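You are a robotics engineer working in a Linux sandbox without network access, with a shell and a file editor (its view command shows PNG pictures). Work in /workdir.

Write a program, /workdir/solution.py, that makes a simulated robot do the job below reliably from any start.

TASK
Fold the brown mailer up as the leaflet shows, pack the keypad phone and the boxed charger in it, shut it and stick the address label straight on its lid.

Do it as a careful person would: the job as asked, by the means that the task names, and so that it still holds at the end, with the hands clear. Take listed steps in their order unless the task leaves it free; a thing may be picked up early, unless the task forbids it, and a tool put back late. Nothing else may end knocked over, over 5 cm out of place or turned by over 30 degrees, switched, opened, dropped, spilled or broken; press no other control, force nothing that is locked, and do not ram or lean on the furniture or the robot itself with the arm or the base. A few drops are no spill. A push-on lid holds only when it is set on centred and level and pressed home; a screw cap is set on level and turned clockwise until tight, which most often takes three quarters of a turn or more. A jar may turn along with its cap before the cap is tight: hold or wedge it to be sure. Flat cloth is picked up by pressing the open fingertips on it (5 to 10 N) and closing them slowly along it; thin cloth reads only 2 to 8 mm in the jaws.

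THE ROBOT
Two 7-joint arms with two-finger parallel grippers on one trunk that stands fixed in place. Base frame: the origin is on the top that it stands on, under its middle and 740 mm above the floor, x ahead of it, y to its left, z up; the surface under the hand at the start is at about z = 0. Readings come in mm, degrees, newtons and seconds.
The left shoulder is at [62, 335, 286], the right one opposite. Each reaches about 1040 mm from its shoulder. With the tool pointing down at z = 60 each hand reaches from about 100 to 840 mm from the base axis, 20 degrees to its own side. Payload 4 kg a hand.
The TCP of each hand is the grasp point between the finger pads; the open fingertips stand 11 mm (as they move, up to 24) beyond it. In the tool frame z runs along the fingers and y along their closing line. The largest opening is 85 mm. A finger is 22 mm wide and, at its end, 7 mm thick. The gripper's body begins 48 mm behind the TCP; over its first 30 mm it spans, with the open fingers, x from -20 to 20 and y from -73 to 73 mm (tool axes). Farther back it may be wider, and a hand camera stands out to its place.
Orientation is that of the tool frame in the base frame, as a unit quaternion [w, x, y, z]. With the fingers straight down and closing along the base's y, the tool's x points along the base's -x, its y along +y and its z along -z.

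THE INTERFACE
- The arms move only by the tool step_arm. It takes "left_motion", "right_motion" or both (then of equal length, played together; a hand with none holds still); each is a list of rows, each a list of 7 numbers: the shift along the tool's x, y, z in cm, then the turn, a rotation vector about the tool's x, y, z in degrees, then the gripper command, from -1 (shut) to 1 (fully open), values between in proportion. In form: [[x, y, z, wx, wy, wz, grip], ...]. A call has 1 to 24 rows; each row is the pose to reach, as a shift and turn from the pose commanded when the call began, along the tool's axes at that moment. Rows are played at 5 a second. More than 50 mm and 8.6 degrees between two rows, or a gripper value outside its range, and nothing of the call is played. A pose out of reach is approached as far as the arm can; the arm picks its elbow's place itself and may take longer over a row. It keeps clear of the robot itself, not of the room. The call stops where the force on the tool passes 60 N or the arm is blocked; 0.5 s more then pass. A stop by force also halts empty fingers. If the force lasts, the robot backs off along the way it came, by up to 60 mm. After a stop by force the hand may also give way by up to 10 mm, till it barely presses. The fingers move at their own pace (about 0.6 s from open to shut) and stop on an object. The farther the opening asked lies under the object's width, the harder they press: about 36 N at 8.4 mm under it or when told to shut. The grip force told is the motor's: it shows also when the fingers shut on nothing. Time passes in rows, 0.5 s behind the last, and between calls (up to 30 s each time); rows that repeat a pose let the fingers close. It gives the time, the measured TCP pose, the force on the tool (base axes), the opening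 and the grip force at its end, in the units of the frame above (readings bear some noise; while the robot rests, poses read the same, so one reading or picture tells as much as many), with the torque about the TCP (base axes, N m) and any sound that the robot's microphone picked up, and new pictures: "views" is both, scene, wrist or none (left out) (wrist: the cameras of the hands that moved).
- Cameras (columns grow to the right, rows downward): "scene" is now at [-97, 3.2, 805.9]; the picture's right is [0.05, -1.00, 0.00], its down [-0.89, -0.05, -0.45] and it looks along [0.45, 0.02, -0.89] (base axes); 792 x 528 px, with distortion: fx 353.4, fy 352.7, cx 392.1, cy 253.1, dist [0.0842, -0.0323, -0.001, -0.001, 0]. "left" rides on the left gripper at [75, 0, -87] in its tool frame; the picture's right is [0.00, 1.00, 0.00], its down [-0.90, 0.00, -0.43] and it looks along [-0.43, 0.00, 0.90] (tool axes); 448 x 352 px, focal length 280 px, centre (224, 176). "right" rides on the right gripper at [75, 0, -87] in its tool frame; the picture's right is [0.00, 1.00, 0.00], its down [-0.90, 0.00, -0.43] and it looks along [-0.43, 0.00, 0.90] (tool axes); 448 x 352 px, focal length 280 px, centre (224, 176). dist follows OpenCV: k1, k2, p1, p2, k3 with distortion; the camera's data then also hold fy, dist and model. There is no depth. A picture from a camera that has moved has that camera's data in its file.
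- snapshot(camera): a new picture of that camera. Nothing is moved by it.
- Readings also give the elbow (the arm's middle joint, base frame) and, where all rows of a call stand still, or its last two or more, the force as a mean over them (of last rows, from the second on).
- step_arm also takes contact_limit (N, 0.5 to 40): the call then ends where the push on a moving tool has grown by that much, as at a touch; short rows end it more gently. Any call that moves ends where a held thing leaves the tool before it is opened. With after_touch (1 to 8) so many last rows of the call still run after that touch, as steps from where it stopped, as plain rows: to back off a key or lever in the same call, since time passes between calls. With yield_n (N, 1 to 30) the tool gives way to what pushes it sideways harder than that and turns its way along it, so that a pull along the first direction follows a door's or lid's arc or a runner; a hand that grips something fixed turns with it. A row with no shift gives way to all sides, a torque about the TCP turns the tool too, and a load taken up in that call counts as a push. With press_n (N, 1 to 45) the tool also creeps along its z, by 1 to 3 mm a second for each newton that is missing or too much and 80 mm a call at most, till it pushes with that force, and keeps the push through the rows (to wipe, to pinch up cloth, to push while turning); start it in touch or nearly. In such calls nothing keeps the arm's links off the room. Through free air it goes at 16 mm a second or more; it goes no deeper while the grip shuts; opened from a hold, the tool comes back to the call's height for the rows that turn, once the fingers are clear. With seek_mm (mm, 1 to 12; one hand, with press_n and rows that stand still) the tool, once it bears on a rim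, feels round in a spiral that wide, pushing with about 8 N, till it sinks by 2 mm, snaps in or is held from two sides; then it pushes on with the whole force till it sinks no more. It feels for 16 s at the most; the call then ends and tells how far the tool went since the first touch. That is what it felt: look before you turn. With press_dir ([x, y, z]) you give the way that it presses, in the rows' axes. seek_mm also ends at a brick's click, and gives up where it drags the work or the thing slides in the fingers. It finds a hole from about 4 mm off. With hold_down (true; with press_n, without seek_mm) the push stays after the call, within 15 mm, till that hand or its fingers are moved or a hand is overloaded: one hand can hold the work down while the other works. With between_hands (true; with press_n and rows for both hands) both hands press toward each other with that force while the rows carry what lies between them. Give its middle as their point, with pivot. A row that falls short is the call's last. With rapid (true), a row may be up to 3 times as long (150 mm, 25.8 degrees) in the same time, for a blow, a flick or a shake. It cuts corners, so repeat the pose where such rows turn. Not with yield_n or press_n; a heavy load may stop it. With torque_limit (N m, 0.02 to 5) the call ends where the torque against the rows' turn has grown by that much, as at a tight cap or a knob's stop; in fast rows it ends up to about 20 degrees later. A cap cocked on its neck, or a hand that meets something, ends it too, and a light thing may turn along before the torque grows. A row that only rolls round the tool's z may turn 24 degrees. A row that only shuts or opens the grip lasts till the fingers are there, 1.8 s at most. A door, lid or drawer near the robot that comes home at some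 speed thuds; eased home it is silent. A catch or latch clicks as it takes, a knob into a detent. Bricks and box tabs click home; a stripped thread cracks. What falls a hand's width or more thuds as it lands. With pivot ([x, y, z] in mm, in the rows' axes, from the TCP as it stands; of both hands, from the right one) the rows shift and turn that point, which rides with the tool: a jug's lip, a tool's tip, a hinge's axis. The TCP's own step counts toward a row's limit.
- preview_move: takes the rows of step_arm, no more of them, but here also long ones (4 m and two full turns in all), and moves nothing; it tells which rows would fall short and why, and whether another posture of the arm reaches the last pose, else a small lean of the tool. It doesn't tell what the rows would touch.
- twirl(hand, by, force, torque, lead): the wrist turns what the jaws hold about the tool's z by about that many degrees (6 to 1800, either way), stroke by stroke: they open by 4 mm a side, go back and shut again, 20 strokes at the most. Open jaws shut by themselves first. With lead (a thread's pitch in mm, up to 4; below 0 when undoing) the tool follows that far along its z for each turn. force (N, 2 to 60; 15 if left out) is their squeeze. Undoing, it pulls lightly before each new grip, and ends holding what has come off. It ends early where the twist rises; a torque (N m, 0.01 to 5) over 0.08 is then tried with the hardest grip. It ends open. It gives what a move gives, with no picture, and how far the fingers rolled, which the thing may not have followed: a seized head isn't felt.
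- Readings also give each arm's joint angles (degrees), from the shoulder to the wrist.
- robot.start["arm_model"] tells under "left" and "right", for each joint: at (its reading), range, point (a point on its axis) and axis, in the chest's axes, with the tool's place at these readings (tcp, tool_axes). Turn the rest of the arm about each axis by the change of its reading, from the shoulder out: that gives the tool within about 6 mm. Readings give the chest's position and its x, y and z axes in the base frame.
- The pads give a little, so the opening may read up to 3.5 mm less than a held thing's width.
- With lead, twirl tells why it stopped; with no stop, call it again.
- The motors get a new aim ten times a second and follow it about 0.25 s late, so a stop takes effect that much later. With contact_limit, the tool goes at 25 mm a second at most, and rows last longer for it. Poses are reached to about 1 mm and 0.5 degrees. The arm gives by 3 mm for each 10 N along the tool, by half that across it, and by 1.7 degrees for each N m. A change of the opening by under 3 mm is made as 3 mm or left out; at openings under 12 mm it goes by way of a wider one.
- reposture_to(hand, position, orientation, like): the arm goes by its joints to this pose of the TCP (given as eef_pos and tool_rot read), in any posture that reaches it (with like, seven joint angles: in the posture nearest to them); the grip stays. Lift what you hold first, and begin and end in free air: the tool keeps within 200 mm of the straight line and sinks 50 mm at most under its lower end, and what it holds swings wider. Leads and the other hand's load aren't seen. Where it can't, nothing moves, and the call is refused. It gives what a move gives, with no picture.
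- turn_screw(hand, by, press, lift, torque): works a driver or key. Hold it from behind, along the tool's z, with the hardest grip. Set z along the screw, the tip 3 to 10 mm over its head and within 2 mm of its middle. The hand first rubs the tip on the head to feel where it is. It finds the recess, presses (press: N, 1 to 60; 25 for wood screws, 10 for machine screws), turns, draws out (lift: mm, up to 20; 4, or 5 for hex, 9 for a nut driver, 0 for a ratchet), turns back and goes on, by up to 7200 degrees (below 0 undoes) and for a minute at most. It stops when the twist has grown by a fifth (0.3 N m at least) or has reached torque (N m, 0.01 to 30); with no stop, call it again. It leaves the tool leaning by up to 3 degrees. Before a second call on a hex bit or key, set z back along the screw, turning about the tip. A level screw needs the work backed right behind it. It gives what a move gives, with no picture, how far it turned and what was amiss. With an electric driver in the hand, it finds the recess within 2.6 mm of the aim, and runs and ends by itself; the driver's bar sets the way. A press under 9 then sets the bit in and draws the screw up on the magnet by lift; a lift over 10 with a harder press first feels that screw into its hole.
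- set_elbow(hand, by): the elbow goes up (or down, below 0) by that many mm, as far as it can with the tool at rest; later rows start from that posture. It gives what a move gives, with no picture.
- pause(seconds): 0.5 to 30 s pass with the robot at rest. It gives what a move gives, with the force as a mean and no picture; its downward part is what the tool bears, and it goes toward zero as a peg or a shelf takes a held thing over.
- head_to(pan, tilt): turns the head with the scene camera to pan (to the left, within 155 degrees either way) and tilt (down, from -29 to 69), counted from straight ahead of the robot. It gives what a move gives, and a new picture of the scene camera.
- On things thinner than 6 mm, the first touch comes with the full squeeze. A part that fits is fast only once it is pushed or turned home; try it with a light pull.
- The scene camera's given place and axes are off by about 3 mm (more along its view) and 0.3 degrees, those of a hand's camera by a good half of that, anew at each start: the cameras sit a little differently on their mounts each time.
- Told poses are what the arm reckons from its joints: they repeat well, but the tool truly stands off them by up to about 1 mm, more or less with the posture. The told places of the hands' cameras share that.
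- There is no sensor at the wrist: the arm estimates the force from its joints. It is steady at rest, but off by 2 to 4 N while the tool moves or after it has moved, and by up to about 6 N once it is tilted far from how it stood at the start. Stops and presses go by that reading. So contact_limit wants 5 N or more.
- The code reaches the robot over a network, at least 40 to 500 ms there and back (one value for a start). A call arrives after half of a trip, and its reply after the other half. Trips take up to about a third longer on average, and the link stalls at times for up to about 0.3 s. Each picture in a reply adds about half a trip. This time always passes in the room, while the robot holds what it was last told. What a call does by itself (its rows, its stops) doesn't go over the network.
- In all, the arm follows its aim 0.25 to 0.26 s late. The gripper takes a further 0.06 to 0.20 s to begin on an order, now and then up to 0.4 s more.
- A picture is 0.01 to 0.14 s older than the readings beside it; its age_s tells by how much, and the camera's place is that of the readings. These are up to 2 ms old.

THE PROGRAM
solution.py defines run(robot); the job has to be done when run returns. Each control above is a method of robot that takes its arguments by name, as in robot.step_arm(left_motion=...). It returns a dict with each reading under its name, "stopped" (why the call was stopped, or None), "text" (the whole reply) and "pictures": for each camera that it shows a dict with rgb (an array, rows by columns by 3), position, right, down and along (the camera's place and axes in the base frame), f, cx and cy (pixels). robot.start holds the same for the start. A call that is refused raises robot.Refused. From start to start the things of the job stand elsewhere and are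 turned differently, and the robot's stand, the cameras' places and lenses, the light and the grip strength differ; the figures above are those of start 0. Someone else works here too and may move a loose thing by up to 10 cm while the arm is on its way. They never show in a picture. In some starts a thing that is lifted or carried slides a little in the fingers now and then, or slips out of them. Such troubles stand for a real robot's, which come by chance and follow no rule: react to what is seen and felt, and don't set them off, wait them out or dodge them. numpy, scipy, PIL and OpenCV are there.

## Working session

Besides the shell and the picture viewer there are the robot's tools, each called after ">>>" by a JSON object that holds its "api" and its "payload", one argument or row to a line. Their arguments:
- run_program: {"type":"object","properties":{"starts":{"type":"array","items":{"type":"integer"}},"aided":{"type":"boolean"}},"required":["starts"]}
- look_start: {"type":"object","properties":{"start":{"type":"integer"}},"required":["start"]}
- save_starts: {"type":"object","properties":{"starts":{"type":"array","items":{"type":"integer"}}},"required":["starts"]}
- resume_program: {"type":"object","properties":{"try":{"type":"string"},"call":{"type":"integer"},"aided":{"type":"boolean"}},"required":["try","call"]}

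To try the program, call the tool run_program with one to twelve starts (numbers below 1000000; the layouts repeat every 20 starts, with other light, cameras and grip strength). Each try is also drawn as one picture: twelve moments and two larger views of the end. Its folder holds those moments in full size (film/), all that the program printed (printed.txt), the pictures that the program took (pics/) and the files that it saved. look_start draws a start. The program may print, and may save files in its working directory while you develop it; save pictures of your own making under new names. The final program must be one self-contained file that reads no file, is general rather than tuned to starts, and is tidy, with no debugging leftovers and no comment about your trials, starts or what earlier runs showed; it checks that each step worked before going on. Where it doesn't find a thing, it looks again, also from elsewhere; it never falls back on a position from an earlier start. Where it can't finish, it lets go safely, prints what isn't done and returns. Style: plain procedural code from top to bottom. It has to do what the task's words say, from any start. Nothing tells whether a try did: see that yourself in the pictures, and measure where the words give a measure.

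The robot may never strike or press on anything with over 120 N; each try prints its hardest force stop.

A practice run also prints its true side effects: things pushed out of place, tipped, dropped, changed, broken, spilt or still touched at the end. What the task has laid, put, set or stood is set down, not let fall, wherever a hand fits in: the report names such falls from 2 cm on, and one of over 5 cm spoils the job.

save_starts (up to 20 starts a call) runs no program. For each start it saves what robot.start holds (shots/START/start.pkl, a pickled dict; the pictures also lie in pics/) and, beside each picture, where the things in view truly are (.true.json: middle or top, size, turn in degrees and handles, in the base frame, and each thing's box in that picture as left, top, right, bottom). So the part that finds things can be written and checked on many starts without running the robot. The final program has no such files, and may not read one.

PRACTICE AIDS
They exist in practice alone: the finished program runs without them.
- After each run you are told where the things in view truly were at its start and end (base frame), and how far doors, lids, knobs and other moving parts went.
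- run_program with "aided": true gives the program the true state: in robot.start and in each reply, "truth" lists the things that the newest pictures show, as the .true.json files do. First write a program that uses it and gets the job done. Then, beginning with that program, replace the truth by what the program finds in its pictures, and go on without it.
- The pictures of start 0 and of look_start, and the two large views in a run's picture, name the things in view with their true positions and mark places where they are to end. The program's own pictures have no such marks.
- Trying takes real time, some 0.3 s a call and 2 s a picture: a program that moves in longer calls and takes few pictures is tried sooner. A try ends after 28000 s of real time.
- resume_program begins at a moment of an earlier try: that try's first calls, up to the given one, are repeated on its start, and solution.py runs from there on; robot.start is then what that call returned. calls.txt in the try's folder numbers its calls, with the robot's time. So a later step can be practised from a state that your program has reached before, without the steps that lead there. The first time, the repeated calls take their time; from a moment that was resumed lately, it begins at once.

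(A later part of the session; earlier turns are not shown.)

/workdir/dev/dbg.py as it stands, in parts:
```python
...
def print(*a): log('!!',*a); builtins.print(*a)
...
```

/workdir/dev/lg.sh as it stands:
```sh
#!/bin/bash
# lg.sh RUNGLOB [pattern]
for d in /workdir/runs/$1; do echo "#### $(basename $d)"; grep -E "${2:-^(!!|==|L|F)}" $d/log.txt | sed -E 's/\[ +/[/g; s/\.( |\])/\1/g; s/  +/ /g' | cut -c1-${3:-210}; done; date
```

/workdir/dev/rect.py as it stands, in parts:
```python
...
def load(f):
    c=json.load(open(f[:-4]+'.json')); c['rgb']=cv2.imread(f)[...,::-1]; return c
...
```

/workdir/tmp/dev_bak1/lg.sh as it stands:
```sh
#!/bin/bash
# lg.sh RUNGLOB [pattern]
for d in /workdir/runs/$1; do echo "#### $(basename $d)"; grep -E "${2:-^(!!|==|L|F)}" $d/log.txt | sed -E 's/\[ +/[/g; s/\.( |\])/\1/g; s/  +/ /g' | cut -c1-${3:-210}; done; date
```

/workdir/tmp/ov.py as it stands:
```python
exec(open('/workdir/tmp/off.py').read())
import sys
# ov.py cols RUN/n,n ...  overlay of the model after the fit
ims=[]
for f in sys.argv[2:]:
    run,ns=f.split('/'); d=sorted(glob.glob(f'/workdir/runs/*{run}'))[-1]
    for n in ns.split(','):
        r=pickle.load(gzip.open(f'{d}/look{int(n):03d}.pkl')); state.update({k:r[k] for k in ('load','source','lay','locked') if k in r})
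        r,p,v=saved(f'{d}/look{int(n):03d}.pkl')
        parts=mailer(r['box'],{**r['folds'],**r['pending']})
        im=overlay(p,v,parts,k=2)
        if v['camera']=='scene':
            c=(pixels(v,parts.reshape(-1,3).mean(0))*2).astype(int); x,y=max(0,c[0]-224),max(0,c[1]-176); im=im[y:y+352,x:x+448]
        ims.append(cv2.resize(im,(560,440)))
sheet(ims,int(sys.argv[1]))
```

```bash
cd /workdir; cat dev/dbg.py; dev/lg.sh '064_start242' '^(!!|==|L|T)' 260 | sed -n 1,70p
```

```text
import sys,time,pickle,gzip,base64,builtins
np.set_printoptions(precision=1,suppress=True,linewidth=250)
LOG=open('log.txt','w'); TR={}; D={'n':0}
def log(*a):
    LOG.write(' '.join(' '.join(str(x) for x in a).split())+'\n'); LOG.flush()
def print(*a): log('!!',*a); builtins.print(*a)
LOW={'call','move','fly','swing','cross','fly_if_apart','travel','pause','<lambda>','<genexpr>','who','approach','make_way','look','locate','confirm','fit_mailer','agrees','convincing','find','look_at_side','safe_rows','straighten','through'}
def who():
    f=sys._getframe(); tr=''
    while f.f_code.co_name in LOW:
        if f.f_code.co_name=='travel': tr='>'
        f=f.f_back
    return tr+f.f_code.co_name
def frozen(): return {k:({a:b for a,b in v.items() if a not in('pictures','text','truth')} if k=='reading' else v) for k,v in state.items() if k!='robot'}
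_call=call
def call(control,**k):
    D['n']+=1; n=D['n']
    r=_call(control,**k)
    for e in r.get('truth') or []: TR[e['name'].replace('brown mailer ','')]=e; D.setdefault('fresh',set()).add(e['name'].replace('brown mailer ',''))
    if control=='snapshot':
        pickle.dump({**{k:v for k,v in r.items() if k!='text'},**frozen(),'who':who()},gzip.open(f"look{n:03d}.pkl",'wb',1)); return r
    extra=[l[:150] for l in r.get('text','').split('\n') if l and not l.startswith(('time','left_','right_','chest','head','left joints','right joints','stops so far','hardest'))]
    s=f"m{n} {who()} t{r['time']:.0f}"
    for h in HANDS:
        if h+'_motion' in k or k.get('hand')==h:
            p,R=measured(h); b=state.get('box',(0,0,0)); s+=f" {h[0].upper()}{'^' if 'by' in k else '~' if 'hand' in k else ''}{within(b,p+R[:,2]*reach(width(h))).round()} F{(force(h)@yawed(b[2])).round()} w{width(h)} e{elbow_drift(h):.0f}"
    log(s.replace('. ',' ').replace('.]',']'))
    if extra: log(f'!! m{n}',who(),extra)
    return r
TN={'flap':'tuck flap','wing':'lid wing','outer':'outer wall','top':'wall top','inner':'inner wall'}
def tname(k): return TN.get(k,k) if isinstance(k,str) else ('right ' if k[1]>0 else 'left ')+TN.get(k[0],k[0])
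def short(k): return ''.join(w[0] for w in tname(k).split()).upper()
def terr(spot,n,period=360):
    e=TR.get(n)
    return '' if not e else 'err'+str(vec(spot[0]-e['centre'][0],spot[1]-e['centre'][1],wrap(spot[2]-e['yaw'],period)))
_vote=brown_vote
def brown_vote(views,more,less=None):
    v=_vote(views,more,less); D['v']=D.get('v','')+f" {'A' if less is None else 'V'}{v:.2f}"; return v
_agrees=agrees
def agrees(views,parts,matches):
    D['v']=D.get('v','')+' '+'/'.join(f'{a}:{b}' for a,b in matches); return _agrees(views,parts,matches)
_fm=fit_mailer
def fit_mailer(views,*a,**k):
    D['v']=''
    try: _fm(views,*a,**k)
    finally:
        fr=D.get('fresh',())
        log(f"L{D['n']}",who(),vec(*state['box']).round(),terr(state['box'],'brown mailer') if 'brown mailer' in fr else '',D['v'],' '.join(f"{short(k)}{v:.0f}"+(f"/{TR[tname(k)]['now']:.0f}" if tname(k) in fr and abs(TR[tname(k)]['now']-v)>3 else '') for k,v in state['folds'].items()),
          ' '.join(f"?{short(k)}={TR[tname(k)]['now']:.0f}" for k in PANELS if k not in state['folds'] and tname(k) in fr and abs(TR[tname(k)].get('now',0))>4)); D['fresh']=set()
_conv=convincing
def convincing(score,a,b):
    D['c'].append((_conv(score,a,b),(a-3*b)*(1+score),f"{score:.2f} {a}:{b}")); return D['c'][-1][0]
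_find=find
def find(name,*a):
    D['c']=[]; r=_find(name,*a); log(f"F{D['n']}",who(),name,r and vec(*r).round(),max(D['c'])[2],r and terr(r,{'phone':'keypad phone','charger':'boxed charger','label':'address label','stuck label':'address label','packed phone':'keypad phone'}.get(name),180)); return r
_slide=slide
def slide(goal,*a): log('== slide',vec(*goal)); _slide(goal,*a)
_attempt=attempt
def attempt(step):
    i=[s for _,s in ALL].index(step); log(f"== STEP {i} {ALL[i][0]} after call {D['n']}"); pickle.dump((D['n'],frozen()),open(f'state{i}.pkl','wb')); _attempt(step)
ALL=list(STEPS)
TRIES=3
def T(tag,cam='scene',*names):
    D['fresh']=set(); call('snapshot',camera=cam); e=TR.get('brown mailer')
    log(f"T{D['n']}",tag,' '.join(f"{short(k)}{TR[tname(k)]['now']:.0f}" for k in PANELS if tname(k) in D['fresh'] and abs(TR[tname(k)].get('now',0))>4),terr(state['box'],'brown mailer'))

_move=move
def move(ways,*a,**k):
    r=_move(ways,*a,**k); f=sys._getframe(1).f_code.co_name
    for h in ways:
        if f=='through' and aim(h)[2]<10: T(f"roll g{state['reading'][h+'_gripper_force']}",h)
    return r
#### 064_start242
== STEP 0 finding the things after call 0
L9 seek_mailer [333 11 -114] err[-0.8 -1.8 0.7] 102:8/92:6/105:1 A0.96
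== STEP 1 raising one end after call 18
L26 raise_end [332 14 -115] err[-1.8 1.1 0.5] 63:10/63:0/76:2 A0.97
L39 raise_end [335 14 -115] err[-0.1 1 0.1] V0.95 145:2/71:2 A0.94 TF82
== STEP 2 raising the other end after call 39
== slide [395 0 10]
L63 slide [335 14 -115] err[0 0.8 0.2] 67:3/99:1 A0.98 TF83
!! m69 slide ['right hand out of reach, approached as far as the arm can: row 1']
L75 slide [395 0 10] err[-0.4 0.3 0 ] 71:2/86:0 A0.98 TF83
L87 raise_end [394 -0 10] err[-0.7 -0 -0 ] 58:6/85:8/73:0 A0.98 TF82
L99 raise_end [395 -1 10] err[0.3 -1 0 ] V0.99 104:7/71:1 A0.97 TF82 FW82
== STEP 3 raising the lid after call 99
L112 raise_lid [394 -2 10] err[-1.1 -1.9 -0 ] 26:4/68:3/69:1 A0.98 TF83 FW84
L126 raise_lid [395 -2 10] err[-0.9 -0.8 0.2] V0.94 128:1/26:5/86:0 A0.98 TF80 FW83 BW32
== STEP 4 folding the back wall after call 126
== slide [500 -15 120]
L135 slide [395 -2 10] err[-0.9 -1 -0.1] 88:4/92:2 A0.96 TF80 FW81 BW31
!! m141 release ['left hand out of reach, approached as far as the arm can: row 1']
L146 slide [500 -16 120] err[-0.3 -2.1 -0.4] 92:3/94:1 A0.97 TF80 FW81 BW29
L155 fold_back_wall [501 -15 120] err[0.5 -1.4 0.4] 84:29/7:76/54:4 A0.87 TF81 FW80 BW26
!! m156 hold ['left hand out of reach, approached as far as the arm can: row 1']
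L164 fold_back_wall [506 -13 122] err[-1.1 -1.6 -0.1] V0.94 98:42/96:41/64:2 A0.93 TF81 FW80 BW90 RBE-13 LBE-19/-32
== STEP 5 folding one side after call 164
== slide [365 210 100]
L212 slide [504 -13 122] err[-0.6 -2 0.1] 85:2/80:9 A0.96 TF81/112 FW81 BW90/93 RBE-13 LBE-19/-13
L220 slide [363 211 100] err[-1.6 -0.9 -0.4] 88:0/91:10 A0.96 TF81 FW81 BW91/82 RBE-13 LBE-19/-13
L229 fold_side [364 211 100] err[-0.6 -0.8 -0.5] 71:4/67:2/83:9 A0.96 TF81 FW81 BW91/82 RBE-13 LBE-19/-13
L235 fold_side [364 212 99] err[0.3 -0.8 -0.6] 44:0/84:2/81:9 A0.96 TF81 FW90 BW91/81 RBE-13 LBE-18/-13
L245 fold_ear [364 212 99] err[0.2 -0.8 -0.8] V0.84 41:1/64:3/88:10 A0.96 TF81 FW90 BW92/81 RBE-13 LBE-18/-13 LFE90
L260 fold_ear [364 214 99] err[3.6 -22.6 -0.7] V1.00 44:0/46:48/61:32 A0.90 TF81 FW91 BW92/79 RBE-13 LBE90/60 LFE90
L277 raise_side [363 216 99] err[4.2 -23.3 -0.7] V0.67 42:0/60:24/55:32 A0.93 TF81 FW90 BW93/79 RBE-13 LBE90/60 LFE90 LOW37/0
T289 roll g13.1 FW89 BW87 LFE64 LBE60 err[3.2 -21.3 -0.7]
T291 roll g11.7 FW90 BW86 LFE69 LBE60 err[2.2 -21.3 -0.7]
L300 lock_side [363 215 99] err[3.9 -24.5 -0.1] V-0.78 43:0/27:48/53:37 A0.90 TF81 FW91 BW87 RBE-13 LBE90/60 LFE90/74 LOW50/1 LWT45/0 LIW60/0
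!! Trying again: the fold did not set: [('outer', -1), ('top', -1), ('inner', -1)]
L312 recover [363 215 99] err[5.9 -25.5 -2.1] V-0.56 104:152/0:0/55:39 TF81 FW91/81 BW87 RBE-13 LBE90/60 LFE90/74 LOW50/0 LWT45/0 LIW60/0
L315 seek_mailer [361 240 101] err[4.2 -0.9 -0.3] V-0.69 191:74/0:0/72:27 A0.89 TF81 FW90/81 BW83 RBE-17/-13 LBE90/60 LFE90/74 LOW49 LWT45 LIW60
== slide [365 195 100]
L319 slide [364 242 100] err[7.1 1.4 -0.6] V-0.12 97:4/69:26 A0.96 TF81 FW90/81 BW83 RBE-17/-13 LBE90/60 LFE90/74 LOW49/0 LWT45 LIW60
L327 slide [373 197 100] err[9.3 1.7 -0.3] V-0.34 98:6/65:23 A0.96 TF81 FW91/81 BW83 RBE-17/-13 LBE90/60 LFE90/75 LOW49/0 LWT45 LIW60
L335 fold_side [372 196 100] err[7.9 1.2 -0.3] V-0.60 84:7/12:64/64:20 A0.92 TF81 FW89/81 BW84 RBE-17/-13 LBE90/60 LFE90/75 LOW49/0 LWT45/0 LIW60/0
L341 fold_side [371 196 99] err[-0.6 -0.2 -0.9] V-0.80 43:0/29:47/57:23 A0.94 TF80 FW90 BW86/83 RBE-17/-13 LBE90/60 LFE90/75 LOW49/0 LWT45/0 LIW60/0
T350 roll g0.1 FW90 BW86 RBE-13 LFE91 LBE60 err[-0.6 -0.2 0.1]
T352 roll g0.0 FW90 BW86 RBE-13 LFE91 LBE60 err[-0.6 -0.2 0.1]
L361 lock_side [372 195 99] err[-0.1 -0.7 0 ] V-0.80 42:0/28:49/64:25 A0.94 TF80 FW90 BW87 RBE-17/-13 LBE90/60 LFE90 LOW50/0 LWT45/0 LIW60/-0
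!! Trying again: the fold did not set: [('outer', -1), ('top', -1), ('inner', -1)]
L373 recover [375 197 100] err[4.6 -1 -0.5] V-0.65 180:99/0:0/69:24 A0.89 TF80 FW88/81 BW82 RBE-19/-13 LBE90/60 LFE90 LOW52/0 LWT46/0 LIW60/-0
L380 fold_side [371 199 100] err[0.6 0.5 -0.8] V-0.62 56:12/26:49/70:22 A0.93 TF79/82 FW83 BW85 RBE-19/-13 LBE90/60 LFE90 LOW52/0 LWT46/0 LIW60/-0
L386 fold_side [370 198 100] err[0.3 -0.8 -0.2] V-0.80 44:0/27:48/63:22 A0.94 TF79 FW90 BW84 RBE-19/-13 LBE90/60 LFE90 LOW51/0 LWT46/0 LIW60/-0
T395 roll g0.1 FW90 BW86 LFE91 LBE60 err[-0.7 -0.8 -0.2]
T397 roll g0.1 FW90 BW86 RBE-13 LFE90 LBE60 err[-0.7 -0.8 -0.2]
L406 lock_side [370 198 100] err[-0.5 -1 -0.2] V-0.77 42:0/26:50/64:18 A0.94 TF79 FW90 BW87 RBE-19/-13 LBE90/60 LFE90 LOW50/0 LWT45/0 LIW60/-0
!! Stopped: the fold did not set: [('outer', -1), ('top', -1), ('inner', -1)] Not done: folding one side, folding the other side, placing the mailer, packing the phone, packing the charger, shutting the lid, laying the label, pressing the label, clearing the h
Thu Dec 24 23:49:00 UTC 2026
```

```bash
cd /workdir; sed -n '/^L229/,/^L300/p' runs/064_start242/log.txt | cut -c1-200; cat runs/064_start242/printed.txt | tail -5; ls runs/064_start242 | head -30
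```

```text
L229 fold_side [364. 211. 100.] err[-0.6 -0.8 -0.5] 71:4/67:2/83:9 A0.96 TF81 FW81 BW91/82 RBE-13 LBE-19/-13
m230 pinch t461 L[ 33 -54 29] F[-0 -0 0] w38.0 e30
m231 pinch t462 L[ 32 -54 27] F[ 0 -0 0] w2.6 e30
m232 fold_side t463 L[ 32 -54 27] F[ 2 3 21] w3.3 e30
L235 fold_side [364. 212. 99.] err[ 0.3 -0.8 -0.6] 44:0/84:2/81:9 A0.96 TF81 FW90 BW91/81 RBE-13 LBE-18/-13
m236 fold_ear t466 R[-174 -6 33] F[-1 0 2] w0.0 e63
m237 fold_ear t468 R~[-174 -6 34] F[0 0 1] w0.0 e7
m238 fold_ear t472 R[-68 -30 15] F[0 3 0] w0.0 e2
m239 fold_ear t476
m240 fold_ear t478 R[-174 -6 34] F[1 1 1] w0.0 e10
m241 fold_ear t479 R[-201 -12 100] F[-2 -1 -1] w0.0 e46
m242 fold_ear t482 R~[-200 -12 100] F[-1 -1 -2] w0.0 e5
L245 fold_ear [364. 212. 99.] err[ 0.2 -0.8 -0.8] V0.84 41:1/64:3/88:10 A0.96 TF81 FW90 BW92/81 RBE-13 LBE-18/-13 LFE90
m246 fold_ear t484 R[-189 -4 71] F[ 1 -0 2] w0.0 e79
m247 fold_ear t487 R~[-188 -4 72] F[-1 0 -1] w0.0 e7
m248 fold_ear t488 R[-178 5 48] F[ 1 -0 3] w0.0 e95
m249 fold_ear t490 R~[-178 5 47] F[1 1 1] w0.0 e11
m250 fold_ear t490 R[-173 8 36] F[1 1 4] w0.0 e26
m251 fold_ear t494 R[-68 35 22] F[-1 -2 4] w0.0 e57
m252 fold_ear t499
m253 fold_ear t500 R[-174 9 36] F[ 2 -0 4] w0.0 e30
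m254 fold_ear t502 R[-183 1 59] F[1 0 2] w0.0 e14
m255 fold_ear t503 R[-194 -9 86] F[ 2 -1 -2] w0.0 e100
m256 fold_ear t506 R~[-195 -8 86] F[ 0 0 -0] w0.0 e7
m257 fold_ear t506 R[-200 -12 100] F[ 0 -0 0] w0.0 e28
L260 fold_ear [364. 214. 99.] err[ 3.6 -22.6 -0.7] V1.00 44:0/46:48/61:32 A0.90 TF81 FW91 BW92/79 RBE-13 LBE90/60 LFE90
m261 raise_side t508 R[-229 -8 73] F[ 1 -1 1] w0.0 e49
m262 raise_side t510 R~[-230 -8 73] F[0 0 0] w0.0 e7
m263 raise_side t512 R[-258 -4 47] F[1 1 2] w0.0 e85
m264 raise_side t513 R~[-257 -4 46] F[-0 -1 0] w0.0 e8
m265 raise_side t514 R[-258 -4 7] F[ 2 -0 3] w0.0 e19
m266 raise_side t516 L[ 34 -61 51] F[-0 1 -2] w3.3 e1
m267 raise_side t518 R[-223 -4 7] F[0 1 2] w0.0 e25
m268 raise_side t520 L[ 32 -54 20] F[0 0 1] w3.3 e32
m269 raise_side t522 R[-131 -15 105] F[-0 -1 1] w0.0 e29
m270 raise_side t525
m271 raise_side t526 R[-250 0 100] F[ 1 -0 1] w0.0 e25
m272 raise_side t528 R[-217 -8 99] F[-0 -0 0] w0.0 e58
m273 raise_side t530 R~[-217 -8 100] F[-1 -1 1] w0.0 e5
m274 raise_side t531 R[-200 -11 100] F[-1 0 -2] w0.0 e22
L277 raise_side [363. 216. 99.] err[ 4.2 -23.3 -0.7] V0.67 42:0/60:24/55:32 A0.93 TF81 FW90 BW93/79 RBE-13 LBE90/60 LFE90 LOW37/0
m278 nudge_back_wall t532 R[-211 36 117] F[0 2 1] w0.0 e23
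m279 nudge_back_wall t534 R[-112 141 128] F[ 0 -1 2] w0.0 e36
m280 nudge_back_wall t536 R[-112 110 128] F[ 2 -1 1] w0.0 e37
m281 nudge_back_wall t538 R[-215 60 128] F[1 1 2] w0.0 e44
m282 nudge_back_wall t539 R~[-215 60 128] F[ 0 -0 1] w0.0 e5
m283 roll_side t540 R[-250 -8 35] F[-0 0 3] w0.0 e33
m284 roll_side t543 R[-93 -15 101] F[-0 1 1] w62.0 e6
m285 roll_side t545 R[-77 -15 74] F[0 2 2] w62.0 e5
m286 roll_side t546 R[-83 -14 60] F[ 0 -0 1] w62.0 e5
m287 roll_side t549 R[-92 -10 19] F[ 2 -0 0] w15.8 e5
m288 roll_side t550 R[-91 -7 19] F[7 2 0] w10.9 e5
T289 roll g13.1 FW89 BW87 LFE64 LBE60 err[ 3.2 -21.3 -0.7]
m290 roll_side t553 R[-89 -6 11] F[8 4 2] w9.2 e4
T291 roll g11.7 FW90 BW86 LFE69 LBE60 err[ 2.2 -21.3 -0.7]
m292 roll_side t554 R[-95 -9 14] F[-1 2 -0] w25.7 e4
m293 roll_side t555 R[-95 -16 85] F[ 1 -1 -3] w25.7 e4
m294 lock_side t557 R[-130 -15 89] F[-0 -0 -0] w17.5 e22
m295 lock_side t558 R[-164 -13 94] F[-1 -0 -0] w9.2 e35
m296 lock_side t558 R[-200 -13 100] F[-1 -0 0] w0.0 e54
m297 lock_side t560 R~[-200 -12 100] F[-1 0 -2] w0.0 e4
L300 lock_side [363. 215. 99.] err[ 3.9 -24.5 -0.1] V-0.78 43:0/27:48/53:37 A0.90 TF81 FW91 BW87 RBE-13 LBE90/60 LFE90/74 LOW50/1 LWT45/0 LIW60/0
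Trying again: the fold did not set: [('outer', -1), ('top', -1), ('inner', -1)]
Trying again: the fold did not set: [('outer', -1), ('top', -1), ('inner', -1)]
Stopped: the fold did not set: [('outer', -1), ('top', -1), ('inner', -1)]. Not done: folding one side, folding the other side, placing the mailer, packing the phone, packing the charger, shutting the lid, laying the label, pressing the label, clearing the hands.
calls.txt
film
film.png
log.txt
look001.pkl
look002.pkl
look003.pkl
look007.pkl
look008.pkl
look009.pkl
look010.pkl
look011.pkl
look012.pkl
look013.pkl
look014.pkl
look015.pkl
look016.pkl
look017.pkl
look018.pkl
look024.pkl
look025.pkl
look026.pkl
look038.pkl
look039.pkl
look046.pkl
look062.pkl
look063.pkl
look074.pkl
look075.pkl
look085.pkl
```

```bash
cd /workdir; cat tmp/lk.py; cat tmp/moved.py; python tmp/moved.py '064_start242'; python - <<'E'
import pickle,gzip,numpy as np
for n in (233,243,245,258,260,275,298):
    d=pickle.load(gzip.open(f'runs/064_start242/look{n:03d}.pkl'))
    r=d['reading']; print(n,r['time'],r['left_eef_pos'],r['left_force'],r['left_width'],r['left_gripper_force'],[ (e['name'],e['centre']) for e in d.get('truth',[]) if e['name']=='brown mailer'])
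E
sed -n 244,262p runs/064_start242/calls.txt | cut -c1-200
```

```text
import gzip,pickle,cv2,numpy as np,sys,glob
# lk.py cols scale run/lookN ...
cols,sc=int(sys.argv[1]),float(sys.argv[2]); ims=[]
for f in sys.argv[3:]:
    run,ns=f.split('/')
    for n in ns.split(','):
        d=sorted(glob.glob(f'/workdir/runs/*{run}'))[-1]
        r=pickle.load(gzip.open(f'{d}/look{int(n):03d}.pkl'))
        im=np.ascontiguousarray(list(r['pictures'].values())[0]['rgb'][...,::-1])
        im=cv2.convertScaleAbs(im,alpha=min(2.2,200/max(1,np.percentile(im,95))))
        im=cv2.resize(im,(int(448*sc),int(352*sc)),interpolation=cv2.INTER_CUBIC if sc>1 else cv2.INTER_AREA); cv2.putText(im,f"{run}/{n} {r['who']}",(4,14),0,.45,(0,255,255)); ims.append(im)
while len(ims)%cols: ims.append(ims[0]*0)
cv2.imwrite('/workdir/tmp/a.png',np.vstack([np.hstack(ims[i:i+cols]) for i in range(0,len(ims),cols)]))
import gzip,pickle,glob,sys,numpy as np
for d in sorted(glob.glob('/workdir/runs/'+sys.argv[1])):
    last={}; out=[]
    for f in sorted(glob.glob(d+'/look*.pkl')):
        r=pickle.load(gzip.open(f)); n=int(f[-7:-4])
        for e in r.get('truth') or []:
            if e['name'].startswith('brown mailer') or e['name'] in('address label',) or 'centre' not in e: continue
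            p=np.array([*e['centre'][:2],e.get('yaw',0)],float)
            if e['name'] in last:
                q,m=last[e['name']]; dd=p-q; dd[2]=(dd[2]+180)%360-180
                if e['name'] in('keypad phone','boxed charger'):
                    if 2.5<np.abs(dd).max() and np.hypot(*dd[:2])<105 and 0: out.append(f"{e['name']} {m}-{n} {dd.round().tolist()}")
                elif np.abs(dd).max()>1.5: out.append(f"{e['name']} {m}-{n}({r['who']}) {dd.round().tolist()}")
            last[e['name']]=(p,n)
    print(d[-12:],'; '.join(out))
064_start242 
233 463.2 [411.2, 260.1, 49.7] [-3.4, 1.0, 21.1] 3.3 23.0 [('brown mailer', [364.0, 213.0, 2.0])]
243 481.9 [411.5, 260.0, 48.5] [-2.3, 0.3, 17.8] 2.6 22.9 [('brown mailer', [364.0, 213.0, 2.0])]
245 481.9 [411.5, 260.0, 48.5] [-2.3, 0.3, 17.8] 2.6 22.9 [('brown mailer', [364.0, 213.0, 2.0])]
258 506.4 [411.2, 259.9, 41.2] [0.0, -0.2, -0.8] 3.3 22.3 [('brown mailer', [360.0, 236.0, 2.0])]
260 506.4 [411.2, 259.9, 41.2] [0.0, -0.2, -0.8] 3.3 22.3 [('brown mailer', [360.0, 237.0, 2.0])]
275 530.6 [410.4, 263.0, 41.9] [-0.5, 0.7, 0.5] 3.3 22.7 [('brown mailer', [359.0, 239.0, 2.0])]
298 560.2 [410.3, 262.7, 42.6] [-1.0, 0.4, -0.5] 3.3 22.3 [('brown mailer', [359.0, 240.0, 3.0])]
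244 482.1 s snapshot
245 482.3 s snapshot
246 483.9 s step_arm
247 486.6 s reposture_to
248 487.7 s step_arm
249 489.5 s reposture_to
250 490.4 s step_arm
251 494.2 s step_arm
252 498.8 s pause
253 500.5 s step_arm
254 501.6 s step_arm
255 502.7 s step_arm
256 505.5 s reposture_to
257 506.4 s step_arm
258 506.4 s snapshot
259 506.6 s snapshot
260 506.7 s snapshot
261 508.4 s step_arm
262 510.3 s reposture_to
```

```bash
cd /workdir; python tmp/lk.py 3 1 064_start242/243,244,245,258,259,260
```

```text
(no output)
```

View /workdir/tmp/a.png

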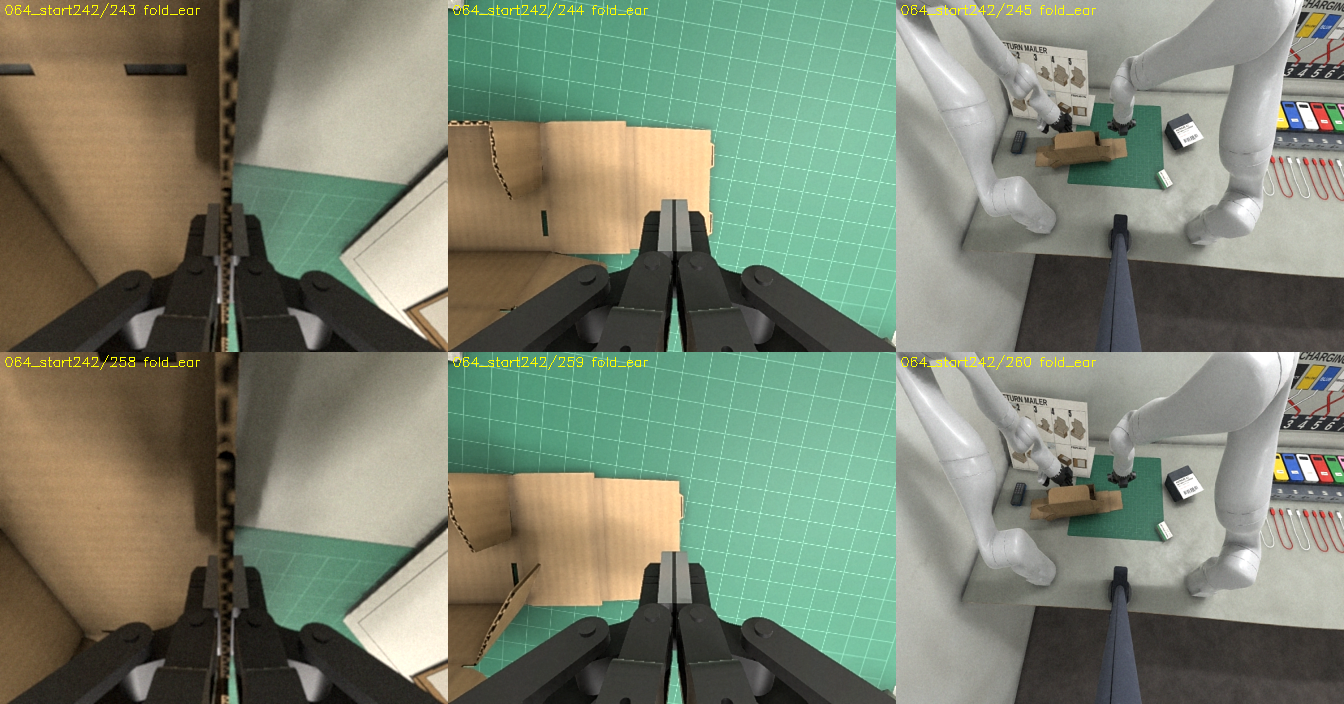

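```bash
cd /workdir; dev/lg.sh '064_start255' '^(!!|==|L|T|F)' 230 | sed -n '/STEP 5/,$p' | cut -c1-260
```

```text
== STEP 5 folding one side after call 162
== slide [500 -150 90]
L170 slide [468 19 101] err[-1.4 1 -0.4] 71:6/91:18 A0.95 TF78/111 FW72 BW90/94 RBE-23/-26 LBE-24
L178 slide [497 -149 90] err[-3.1 1.6 -0.2] 83:2/90:18 A0.95 TF78 FW79 BW90/82 RBE-23/-26 LBE-24
L186 fold_side [498 -151 90] err[-1.7 -0.3 -0 ] 73:1/72:4/90:18 A0.96 TF78 FW80 BW90/82 RBE-23/-26 LBE-24
L192 fold_side [498 -151 90] err[-1.1 -0.2 0.2] 70:0/78:4/87:18 A0.96 TF78 FW90 BW90/81 RBE-23/-26 LBE-24
L200 fold_ear [499 -152 90] err[-0.9 -0.9 0 ] V-0.09 72:0/68:5/88:16 A0.96 TF78 FW90 BW90/81 RBE-23/-26 LBE-25 LFE90
L212 fold_ear [499 -152 90] err[-0.5 -1.3 -0.4] V0.50 71:0/79:4/106:1 A0.97 TF79 FW91 BW85/82 RBE-23/-26 LBE90 LFE90
L227 raise_side [500 -153 89] err[-0.7 -1 -0.5] V0.96 72:0/69:10/92:1 A0.97 TF79 FW91 BW83 RBE-23 LBE90 LFE90 LOW37
T239 roll g22.0 FW90 BW87 RBE-24 LFE90 LOW90 LWT74 LIW106 err[0.3 -0 -0.5]
!! m240 roll_side ['heard: click, click']
T241 roll g15.0 FW90 BW88 RBE-24 LFE90 LOW90 LWT85 LIW95 err[1.3 -0 0.5]
L250 lock_side [500 -152 90] err[-1 -0.4 -0.2] V0.98 71:0/86:0/93:1 A0.97 TF78/82 FW90 BW89 RBE-23 LBE90 LFE90 LOW90 LWT82 LIW98/94
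L263 fold_wing [499 -152 90] err[-0.9 -0.1 -0.5] V0.90 73:0/175:2/95:2 A0.96 TF82 FW90 BW88 RBE-23 LBE90 LFE90 LOW89 LWT83/91 LIW98/89 LLW95
== STEP 6 folding the other side after call 266
== slide [425 -240 90]
L275 slide [499 -152 89] err[-1.1 -0.8 -0.8] 42:0/102:0 A0.98 TF82 FW91 BW88 RBE-23 LBE90 LFE90 LOW89 LWT83/91 LIW98/89 LLW95
L283 slide [424 -240 90] err[-0.5 -1.7 -0.4] 42:0/81:23 A0.96 TF82 FW91 BW88 RBE-23 LBE90 LFE90 LOW90 LWT83/91 LIW98/89 LLW95
L291 fold_side [424 -238 91] err[-0.6 -0.3 0.5] 55:1/85:2/78:25 A0.96 TF81 FW90 BW88 RBE-22 LBE90 LFE90 LOW89 LWT83/91 LIW98/89 LLW95
L297 fold_side [424 -239 91] err[-1.3 0.2 0.2] 86:2/82:0/73:26 A0.97 TF81 FW89 BW89 RBE-22 LBE90 LFE90 LOW90 LWT83/91 LIW98 LLW95
L307 fold_ear [425 -239 91] err[-0.1 0 0.5] V0.92 67:3/100:1/80:24 A0.97 TF81 FW90 BW88 RBE-22 LBE90 LFE90 LOW90 LWT83/91 LIW98 LLW95 RFE90
!! m311 fold_ear ['left hand out of reach, approached as far as the arm can: row 1']
!! m320 fold_ear ['left hand out of reach, approached as far as the arm can: row 1']
L325 fold_ear [425 -239 92] err[-0.3 0.5 0.9] V1.00 77:3/100:1/75:24 A0.97 TF80 FW90 BW89 RBE90/95 LBE90 LFE90 LOW90 LWT83/91 LIW98 LLW95 RFE90
!! m329 raise_side ['left hand out of reach, approached as far as the arm can: row 1']
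L342 raise_side [425 -239 93] err[-0.7 0.6 0.6] V0.97 67:8/101:0/69:23 A0.97 TF80 FW91 BW89 RBE90/95 LBE90 LFE90 LOW90 LWT83/91 LIW98 LLW95 RFE90 ROW37
T351 roll g23.0 FW90 BW89 TF82 RFE90 RBE90 ROW90 RWT71 RIW109 LOW90 LWT90 err[0.3 0.6 0.6]
!! m352 roll_side ['heard: click, click']
T353 roll g12.8 FW90 BW89 TF82 RFE90 RBE90 ROW90 RWT83 RIW97 LOW90 LWT90 err[-0.7 0.6 0.6]
L362 lock_side [425 -240 93] err[-1.2 0.3 1.1] V0.99 82:0/84:1/64:24 A0.97 TF80 FW91 BW90 RBE90 LBE90 LFE90 LOW90 LWT83/90 LIW98 LLW95 RFE90 ROW91 RWT82 RIW98
L376 fold_wing [426 -240 93] err[-1 -0.5 1 ] V1.00 155:14/100:1/71:22 A0.90 TF83 FW90 BW89 RBE90 LBE90 LFE90 LOW91 LWT83/90 LIW98/89 LLW95 RFE90 ROW92 RWT82/87 RIW98/92 RLW95/51
L388 bend_lid_back [426 -240 93] err[0.5 0.2 -0.4] V0.97 99:41/100:1/63:23 A0.93 TF83 FW92 BW88 RBE90 LBE90 LFE90 LOW91 LWT83/90 LIW98/89 LLW95 RFE90 ROW93/90 RWT82/87 RIW98/92 RLW95/50 L-22
== STEP 7 placing the mailer after call 391
== slide [410 30 90]
L398 slide [426 -239 92] err[-0.3 0.6 -0.5] 85:1/73:22 A0.96 TF83 FW90 BW89 RBE90 LBE90 LFE90 LOW90 LWT83/90 LIW98/89 LLW95 RFE90 ROW91 RWT82/87 RIW98/92 RLW95/50 L-22
L406 slide [409 31 90] err[-0.7 1.9 -0.3] 88:0/94:1 A0.98 TF83 FW90 BW89 RBE90 LBE90 LFE90 LOW90 LWT83/90 LIW98/89 LLW95 RFE90 ROW91 RWT82/87 RIW98/92 RLW95 L-22
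== STEP 8 packing the phone after call 406
F415 pick phone [455 452 152] 0.49 80:0 err[-2 0.6 0.5]
L424 pack_phone [410 28 89] err[-0.5 -0.9 -0.7] 70:0/97:0 A0.94 TF83 FW91 BW89 RBE90 LBE90 LFE90 LOW91 LWT83/90 LIW98/89 LLW95 RFE90 ROW89 RWT83/87 RIW98/92 RLW95/50 L-23
F432 look_inside packed phone [406 30 89] 0.33 56:0 err[0.1 -0.3 -0.7]
F436 look_inside packed phone [378 28 91] 0.28 32:0 err[0.2 -0.1 0.7]
== STEP 9 packing the charger after call 436
F441 pick charger [352 539 150] 0.50 58:0 err[-1.1 0.4 -0 ]
L450 pack_charger [403 29 89] err[-2.8 -0.3 0.1] 50:7/95:0 A0.86 TF83 FW90 BW89 RBE90 LBE90 LFE90 LOW90 LWT83/90 LIW98/89 LLW95 RFE90 ROW89 RWT83/87 RIW98/92 RLW95/50 L-23
F455 look_inside charger [423 28 269] 0.50 55:0 err[-2.8 0.2 0 ]
== STEP 10 shutting the lid after call 455
L465 shut [402 29 89] err[-3.7 -0.3 0.1] 170:1/124:4/55:0 A0.95 TF85/81 FW89 BW89 RBE90 LBE90 LFE90 LOW91 LWT83/90 LIW98/89 LLW99/95 RFE90 ROW89 RWT83/87 RIW98/92 RLW95/50 L-22
!! m467 tuck_lid ['stopped in row 16 (right hand): the held thing left the tool; the commanded pose is now the measured one']
!! m472 tuck_lid ['stopped in row 4 (right hand): the held thing left the tool; the commanded pose is now the measured one']
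!! m483 shut ['stopped in row 6 (right hand): the force on the tool passed its limit at 60 N (the readings are from after the stop); the commanded pose is now the me']
!! Trying again: stopped in row 6 (right hand): the force on the tool passed its limit at 60 N (the readings are from after the stop); the commanded pose is now the measured one
L496 recover [402 29 89] err[-73.7 8.7 -1.9] V1.00 20:104/16:90/15:80 TF85/103 FW89 BW89 RBE90 LBE90 LFE90 LOW91 LWT83/89 LIW98/90 LLW99/95 RFE90 ROW89 RWT83/87 RIW98/92 RLW95/-22 L-22/12
L499 seek_mailer [477 20 90] err[0.8 0.3 -1.4] V0.26 20:36/58:0/65:41 A0.77 TF89/103 FW89 BW89 RBE90 LBE90 LFE90 LOW90 LWT83/89 LIW98 LLW99/95 RFE90 ROW89 RWT83/87 RIW98 RLW95/-22 L90/12
L508 shut [474 20 90] err[-2 0.1 -0.5] 146:49/70:72/61:11 A0.71 TF89/103 FW90 BW90 RBE90 LBE90 LFE90 LOW92 LWT83/89 LIW98 LLW99/95 RFE90 ROW90 RWT83/87 RIW98/92 RLW95/-22 L90/12
!! m511 shut ['stopped in row 8 (right hand): the held thing left the tool; the commanded pose is now the measured one']
L518 shut [478 18 89] err[-3.9 11.7 0.2] V0.00 128:106/108:12/53:39 A0.73 TF89/107 FW88 BW94/91 RBE90 LBE90 LFE90 LOW90 LWT83/89 LIW98/90 LLW99/95 RFE90 ROW90 RWT83/87 RIW98/92 RLW95/-33 L88/58
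== STEP 11 laying the label after call 518
F520 look_at_label label [249 -249 274] 0.40 83:0 err[-0.3 0.3 -0.4]
L539 lay_label [478 6 90] err[-4 0.2 0.5] 113:0/45:17/34:33 A0.79 TF89/105 FW88 BW94 RBE90 LBE90 LFE90 LOW90 LWT83/89 LIW98/90 LLW99 RFE90 ROW91 RWT83/87 RIW98 RLW95/-33 L88/66
== STEP 12 pressing the label after call 544
L549 seen [480 7 91] err[-1.6 0.7 -0.2] 225:73/50:55 A0.70 TF89/104 FW89 BW91 RBE90 LBE90 LFE90 LOW89 LWT83/89 LIW98/91 LLW99/95 RFE90 ROW90 RWT82/87 RIW98/92 RLW95/-33 L87/66
F549 seen stuck label None 0.17 51:24 None
!! Trying again: the label does not show on the lid
L556 recover [480 6 91] err[-1.7 0.3 0.3] 62:0/54:0/61:61 A0.83 TF89/104 FW89 BW90 RBE90 LBE90 LFE89 LOW90 LWT83/89 LIW98/91 LLW99/95 RFE90 ROW91 RWT82/87 RIW98/92 RLW95/-33 L87/66
L559 seen [481 7 91] 224:72/59:46 A0.70 TF89/104 FW89 BW91 RBE90 LBE90 LFE89 LOW89 LWT82/89 LIW98/91 LLW99/95 RFE90 ROW90 RWT82/87 RIW98/92 RLW95/-33 L87/66
F559 seen stuck label None 0.26 51:24 None
!! Trying again: the label does not show on the lid
L563 recover [480 6 91] 57:0/54:1/61:58 A0.83 TF89/104 FW89 BW90 RBE90 LBE90 LFE89 LOW90 LWT82/89 LIW98/91 LLW99/95 RFE90 ROW90 RWT82/87 RIW98/92 RLW95/-33 L86/66
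L566 seen [480 7 91] 216:72/57:46 A0.69 TF89/104 FW89 BW91 RBE90 LBE90 LFE89 LOW89 LWT82/89 LIW98/91 LLW99/95 RFE90 ROW90 RWT82/87 RIW98/92 RLW95/-33 L86/66
F566 seen stuck label None 0.24 49:24 None
!! Stopped: the label does not show on the lid Not done: pressing the label, clearing the hands.
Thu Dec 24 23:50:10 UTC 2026
```

```bash
cd /workdir; sed -n '/^L362/,/^L388/p' runs/064_start255/log.txt | cut -c1-170 | head -30; echo; sed -n '/^L250/,/^L263/p' runs/064_start255/log.txt | cut -c1-170; echo; grep -h "^L.* fold_wing" runs/06[34]_start*/log.txt | sed -E 's/.*(err\[[^]]*\]) (V[-0-9.]+) .* (BW[0-9/]+) .* ([LR]LW[0-9/]+)$/\1 \2 \3 \4/' | cut -c1-100; python - <<'E'
import pickle,gzip
for n in (360,362,374,376):
    d=pickle.load(gzip.open(f'/workdir/runs/064_start255/look{n:03d}.pkl'))
    print(n,[(e['name'][13:],round(e['now']),e.get('most') or e.get('max')) for e in d.get('truth',[]) if 'wing' in e['name'] or e['name'].endswith('lid') or 'back wall' in e['name']])
E
```

```text
L362 lock_side [ 425. -240. 93.] err[-1.2 0.3 1.1] V0.99 82:0/84:1/64:24 A0.97 TF80 FW91 BW90 RBE90 LBE90 LFE90 LOW90 LWT83/90 LIW98 LLW95 RFE90 ROW91 RWT82 RIW98
m363 lock_side t674 L[ 95 -15 73] F[-1 1 1] w0.0 e25
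m364 lock_side t676 L[ 94 -15 68] F[ 4 3 23] w0.0 e25
m365 lock_side t677 L[ 94 -18 95] F[-0 1 -1] w0.0 e23
m366 >fold_wing t678 L[ 95 -18 206] F[-1 -0 0] w0.0 e18
m367 >fold_wing t681 L~[ 45 112 280] F[ 0 -1 -0] w0.0 e11
m368 >fold_wing t684 L~[176 93 228] F[-3 -1 0] w0.0 e4
m369 >fold_wing t686 L[175 92 110] F[ 0 -0 1] w0.0 e36
m370 fold_wing t690 L[ 61 63 111] F[ 8 -1 -2] w48.8 e19
m371 fold_wing t691 L[ 60 61 111] F[ 7 0 -3] w32.9 e17
m372 fold_wing t696
m373 fold_wing t697 L[175 63 114] F[-2 1 -0] w56.4 e33
L376 fold_wing [ 426. -240. 93.] err[-1. -0.5 1. ] V1.00 155:14/100:1/71:22 A0.90 TF83 FW90 BW89 RBE90 LBE90 LFE90 LOW91 LWT83/90 LIW98/89 LLW95 RFE90 ROW92 RWT82/87 RIW9
m377 >bend_lid_back t700 L[175 63 227] F[ 0 -0 -1] w56.4 e14
m378 >bend_lid_back t702 L[172 28 216] F[1 1 1] w56.4 e11
m379 >bend_lid_back t703 L[172 -5 207] F[-1 2 2] w56.4 e56
m380 >bend_lid_back t705 L~[171 -5 207] F[-1 0 -1] w56.4 e4
m381 >bend_lid_back t706 L[170 -5 200] F[-1 1 0] w0.0 e4
m382 bend_lid_back t707 L[ 39 -5 161] F[-0 -1 2] w0.0 e1
m383 bend_lid_back t710 L[ 40 105 167] F[-1 -2 2] w0.0 e3
m384 bend_lid_back t714
m385 bend_lid_back t716 L[ 40 30 221] F[-1 1 -0] w0.0 e1
L388 bend_lid_back [ 426. -240. 93.] err[ 0.5 0.2 -0.4] V0.97 99:41/100:1/63:23 A0.93 TF83 FW92 BW88 RBE90 LBE90 LFE90 LOW91 LWT83/90 LIW98/89 LLW95 RFE90 ROW93/90 RWT82/

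L250 lock_side [ 500. -152. 90.] err[-1. -0.4 -0.2] V0.98 71:0/86:0/93:1 A0.97 TF78/82 FW90 BW89 RBE-23 LBE90 LFE90 LOW90 LWT82 LIW98/94
m251 lock_side t484 R[-95 -16 73] F[ 2 -0 3] w0.0 e7
m252 lock_side t486 R[-94 -15 68] F[ 1 5 33] w0.0 e7
m253 lock_side t487 R[-95 -17 94] F[ 3 -1 1] w0.0 e7
m254 >fold_wing t488 R[-95 -17 207] F[2 0 2] w0.0 e6
m255 >fold_wing t491 R~[-176 92 230] F[ 0 -2 4] w0.0 e4
m256 >fold_wing t492 R[-175 93 109] F[ 1 -2 2] w0.0 e5
m257 fold_wing t496 R[-57 65 113] F[-3 -4 3] w45.6 e29
m258 fold_wing t497 R[-54 62 113] F[-2 -3 3] w13.1 e29
m259 fold_wing t502
m260 fold_wing t504 R[-175 62 113] F[ 0 -2 3] w55.7 e7
L263 fold_wing [ 499. -152. 90.] err[-0.9 -0.1 -0.5] V0.90 73:0/175:2/95:2 A0.96 TF82 FW90 BW88 RBE-23 LBE90 LFE90 LOW89 LWT83/91 LIW98/89 LLW95

err[-0.6 0.4 -0.4] V0.89 BW88 LLW96
err[ 1. -0.3 -0.5] V0.94 BW87 LLW96
err[ 0. -0. 0.4] V0.99 BW88 RLW95/99
err[ 0.1 -2. -0.9] V0.91 BW88 LLW96
err[ 0.9 -0.9 -0.3] V0.99 BW89 RLW95
err[ 0.1 0. -0.3] V0.93 BW87 LLW96
err[-0.3 -0.5 -0. ] V1.00 BW86 RLW95/99
err[-0.9 -1.5 -1. ] V0.91 BW88 LLW96
err[ 0. 0.5 -1.1] V0.99 BW88 RLW95/99
err[-1.5 -4. 0.1] V0.92 BW87 LLW96
err[ 0. -0.4 0.3] V0.99 BW86 RLW95/100
err[-0. -2.2 -0.7] V0.90 BW87 LLW96
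err[-0.1 -0.4 0.4] V0.98 BW89 RLW95/100
err[-1.1 -1.7 -0.5] V0.93 BW87 LLW96
err[ 0.8 -0.7 -0.6] V0.99 BW89 RLW95/100
err[ 0.1 -2.6 -0.8] V0.94 BW88 LLW96
err[ 0.4 -0.3 -0. ] V1.00 BW88 RLW95/99
err[-1.4 1.3 -1.4] V0.98 BW88 LLW95/98
err[-1.5 -2.9 0.8] V1.00 BW88 RLW95/99
err[-0.1 -2.4 -0.4] V0.94 BW87 LLW96
err[-0.3 -1.2 0.5] V1.00 BW87 RLW95/100
err[ 0.5 -3.3 -0.6] V0.88 BW88 LLW96
err[ 0.3 -0.8 -0.2] V0.96 BW89 RLW95
err[ 0.8 -1.3 -0.2] V0.85 BW87 LLW96
err[ 0.9 -0.1 -0.7] V0.97 BW88 RLW95
err[ 0.8 0.6 -0.7] V0.96 BW87 LLW95
err[ 0.8 1.8 -0.3] V0.97 BW88 RLW95/100
err[ 0.8 -3.5 -0.5] V0.89 BW88 LLW96
err[-0. -0.9 0.3] V0.99 BW88 RLW95/99
err[ 0.3 1. -0.4] V0.89 BW87 LLW95
err[0.3 0.3 0.7] V0.99 BW88 RLW95/98
err[-0.9 -0.8 0.1] V0.90 BW88 LLW96
err[-0.3 0. -0.2] V0.96 BW90 RLW95/98
err[-0.2 -1.5 -0.9] V0.95 BW87 LLW95
err[-0.5 -0. 0.8] V1.00 BW88 RLW95/100
err[ 0.3 1. -0.8] V0.91 BW87 LLW96
err[ 0.1 0.6 -0.1] V1.00 BW87 RLW95/99
err[ 0.4 -0. -0. ] V0.93 BW88 LLW96
err[-0.1 1. 0.6] V0.99 BW87 RLW95/101
err[-0.9 -0.1 -0.5] V0.90 BW88 LLW95
err[-1. -0.5 1. ] V1.00 BW89 RLW95/51
err[-0.5 0.7 -1.1] V0.88 BW88 LLW95
err[-0.5 0.4 0.4] V0.99 BW90 RLW95
err[-1.4 0.9 -0.1] V0.91 BW87 LLW96
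err[0.4 0.3 0.3] V1.00 BW87 RLW95/99
360 [('right lid wing', -1, None), ('back wall', 89, None), ('lid', 0, None)]
362 [('right lid wing', -1, None), ('back wall', 89, None), ('lid', 0, None)]
374 [('right lid wing', 51, None), ('back wall', 89, None), ('lid', -1, None)]
376 [('right lid wing', 51, None), ('back wall', 89, None), ('lid', -1, None)]
```

```bash
cd /workdir; python tmp/ov.py 3 064_start255/374,375,376,261,262,263
```

```text
(no output)
```

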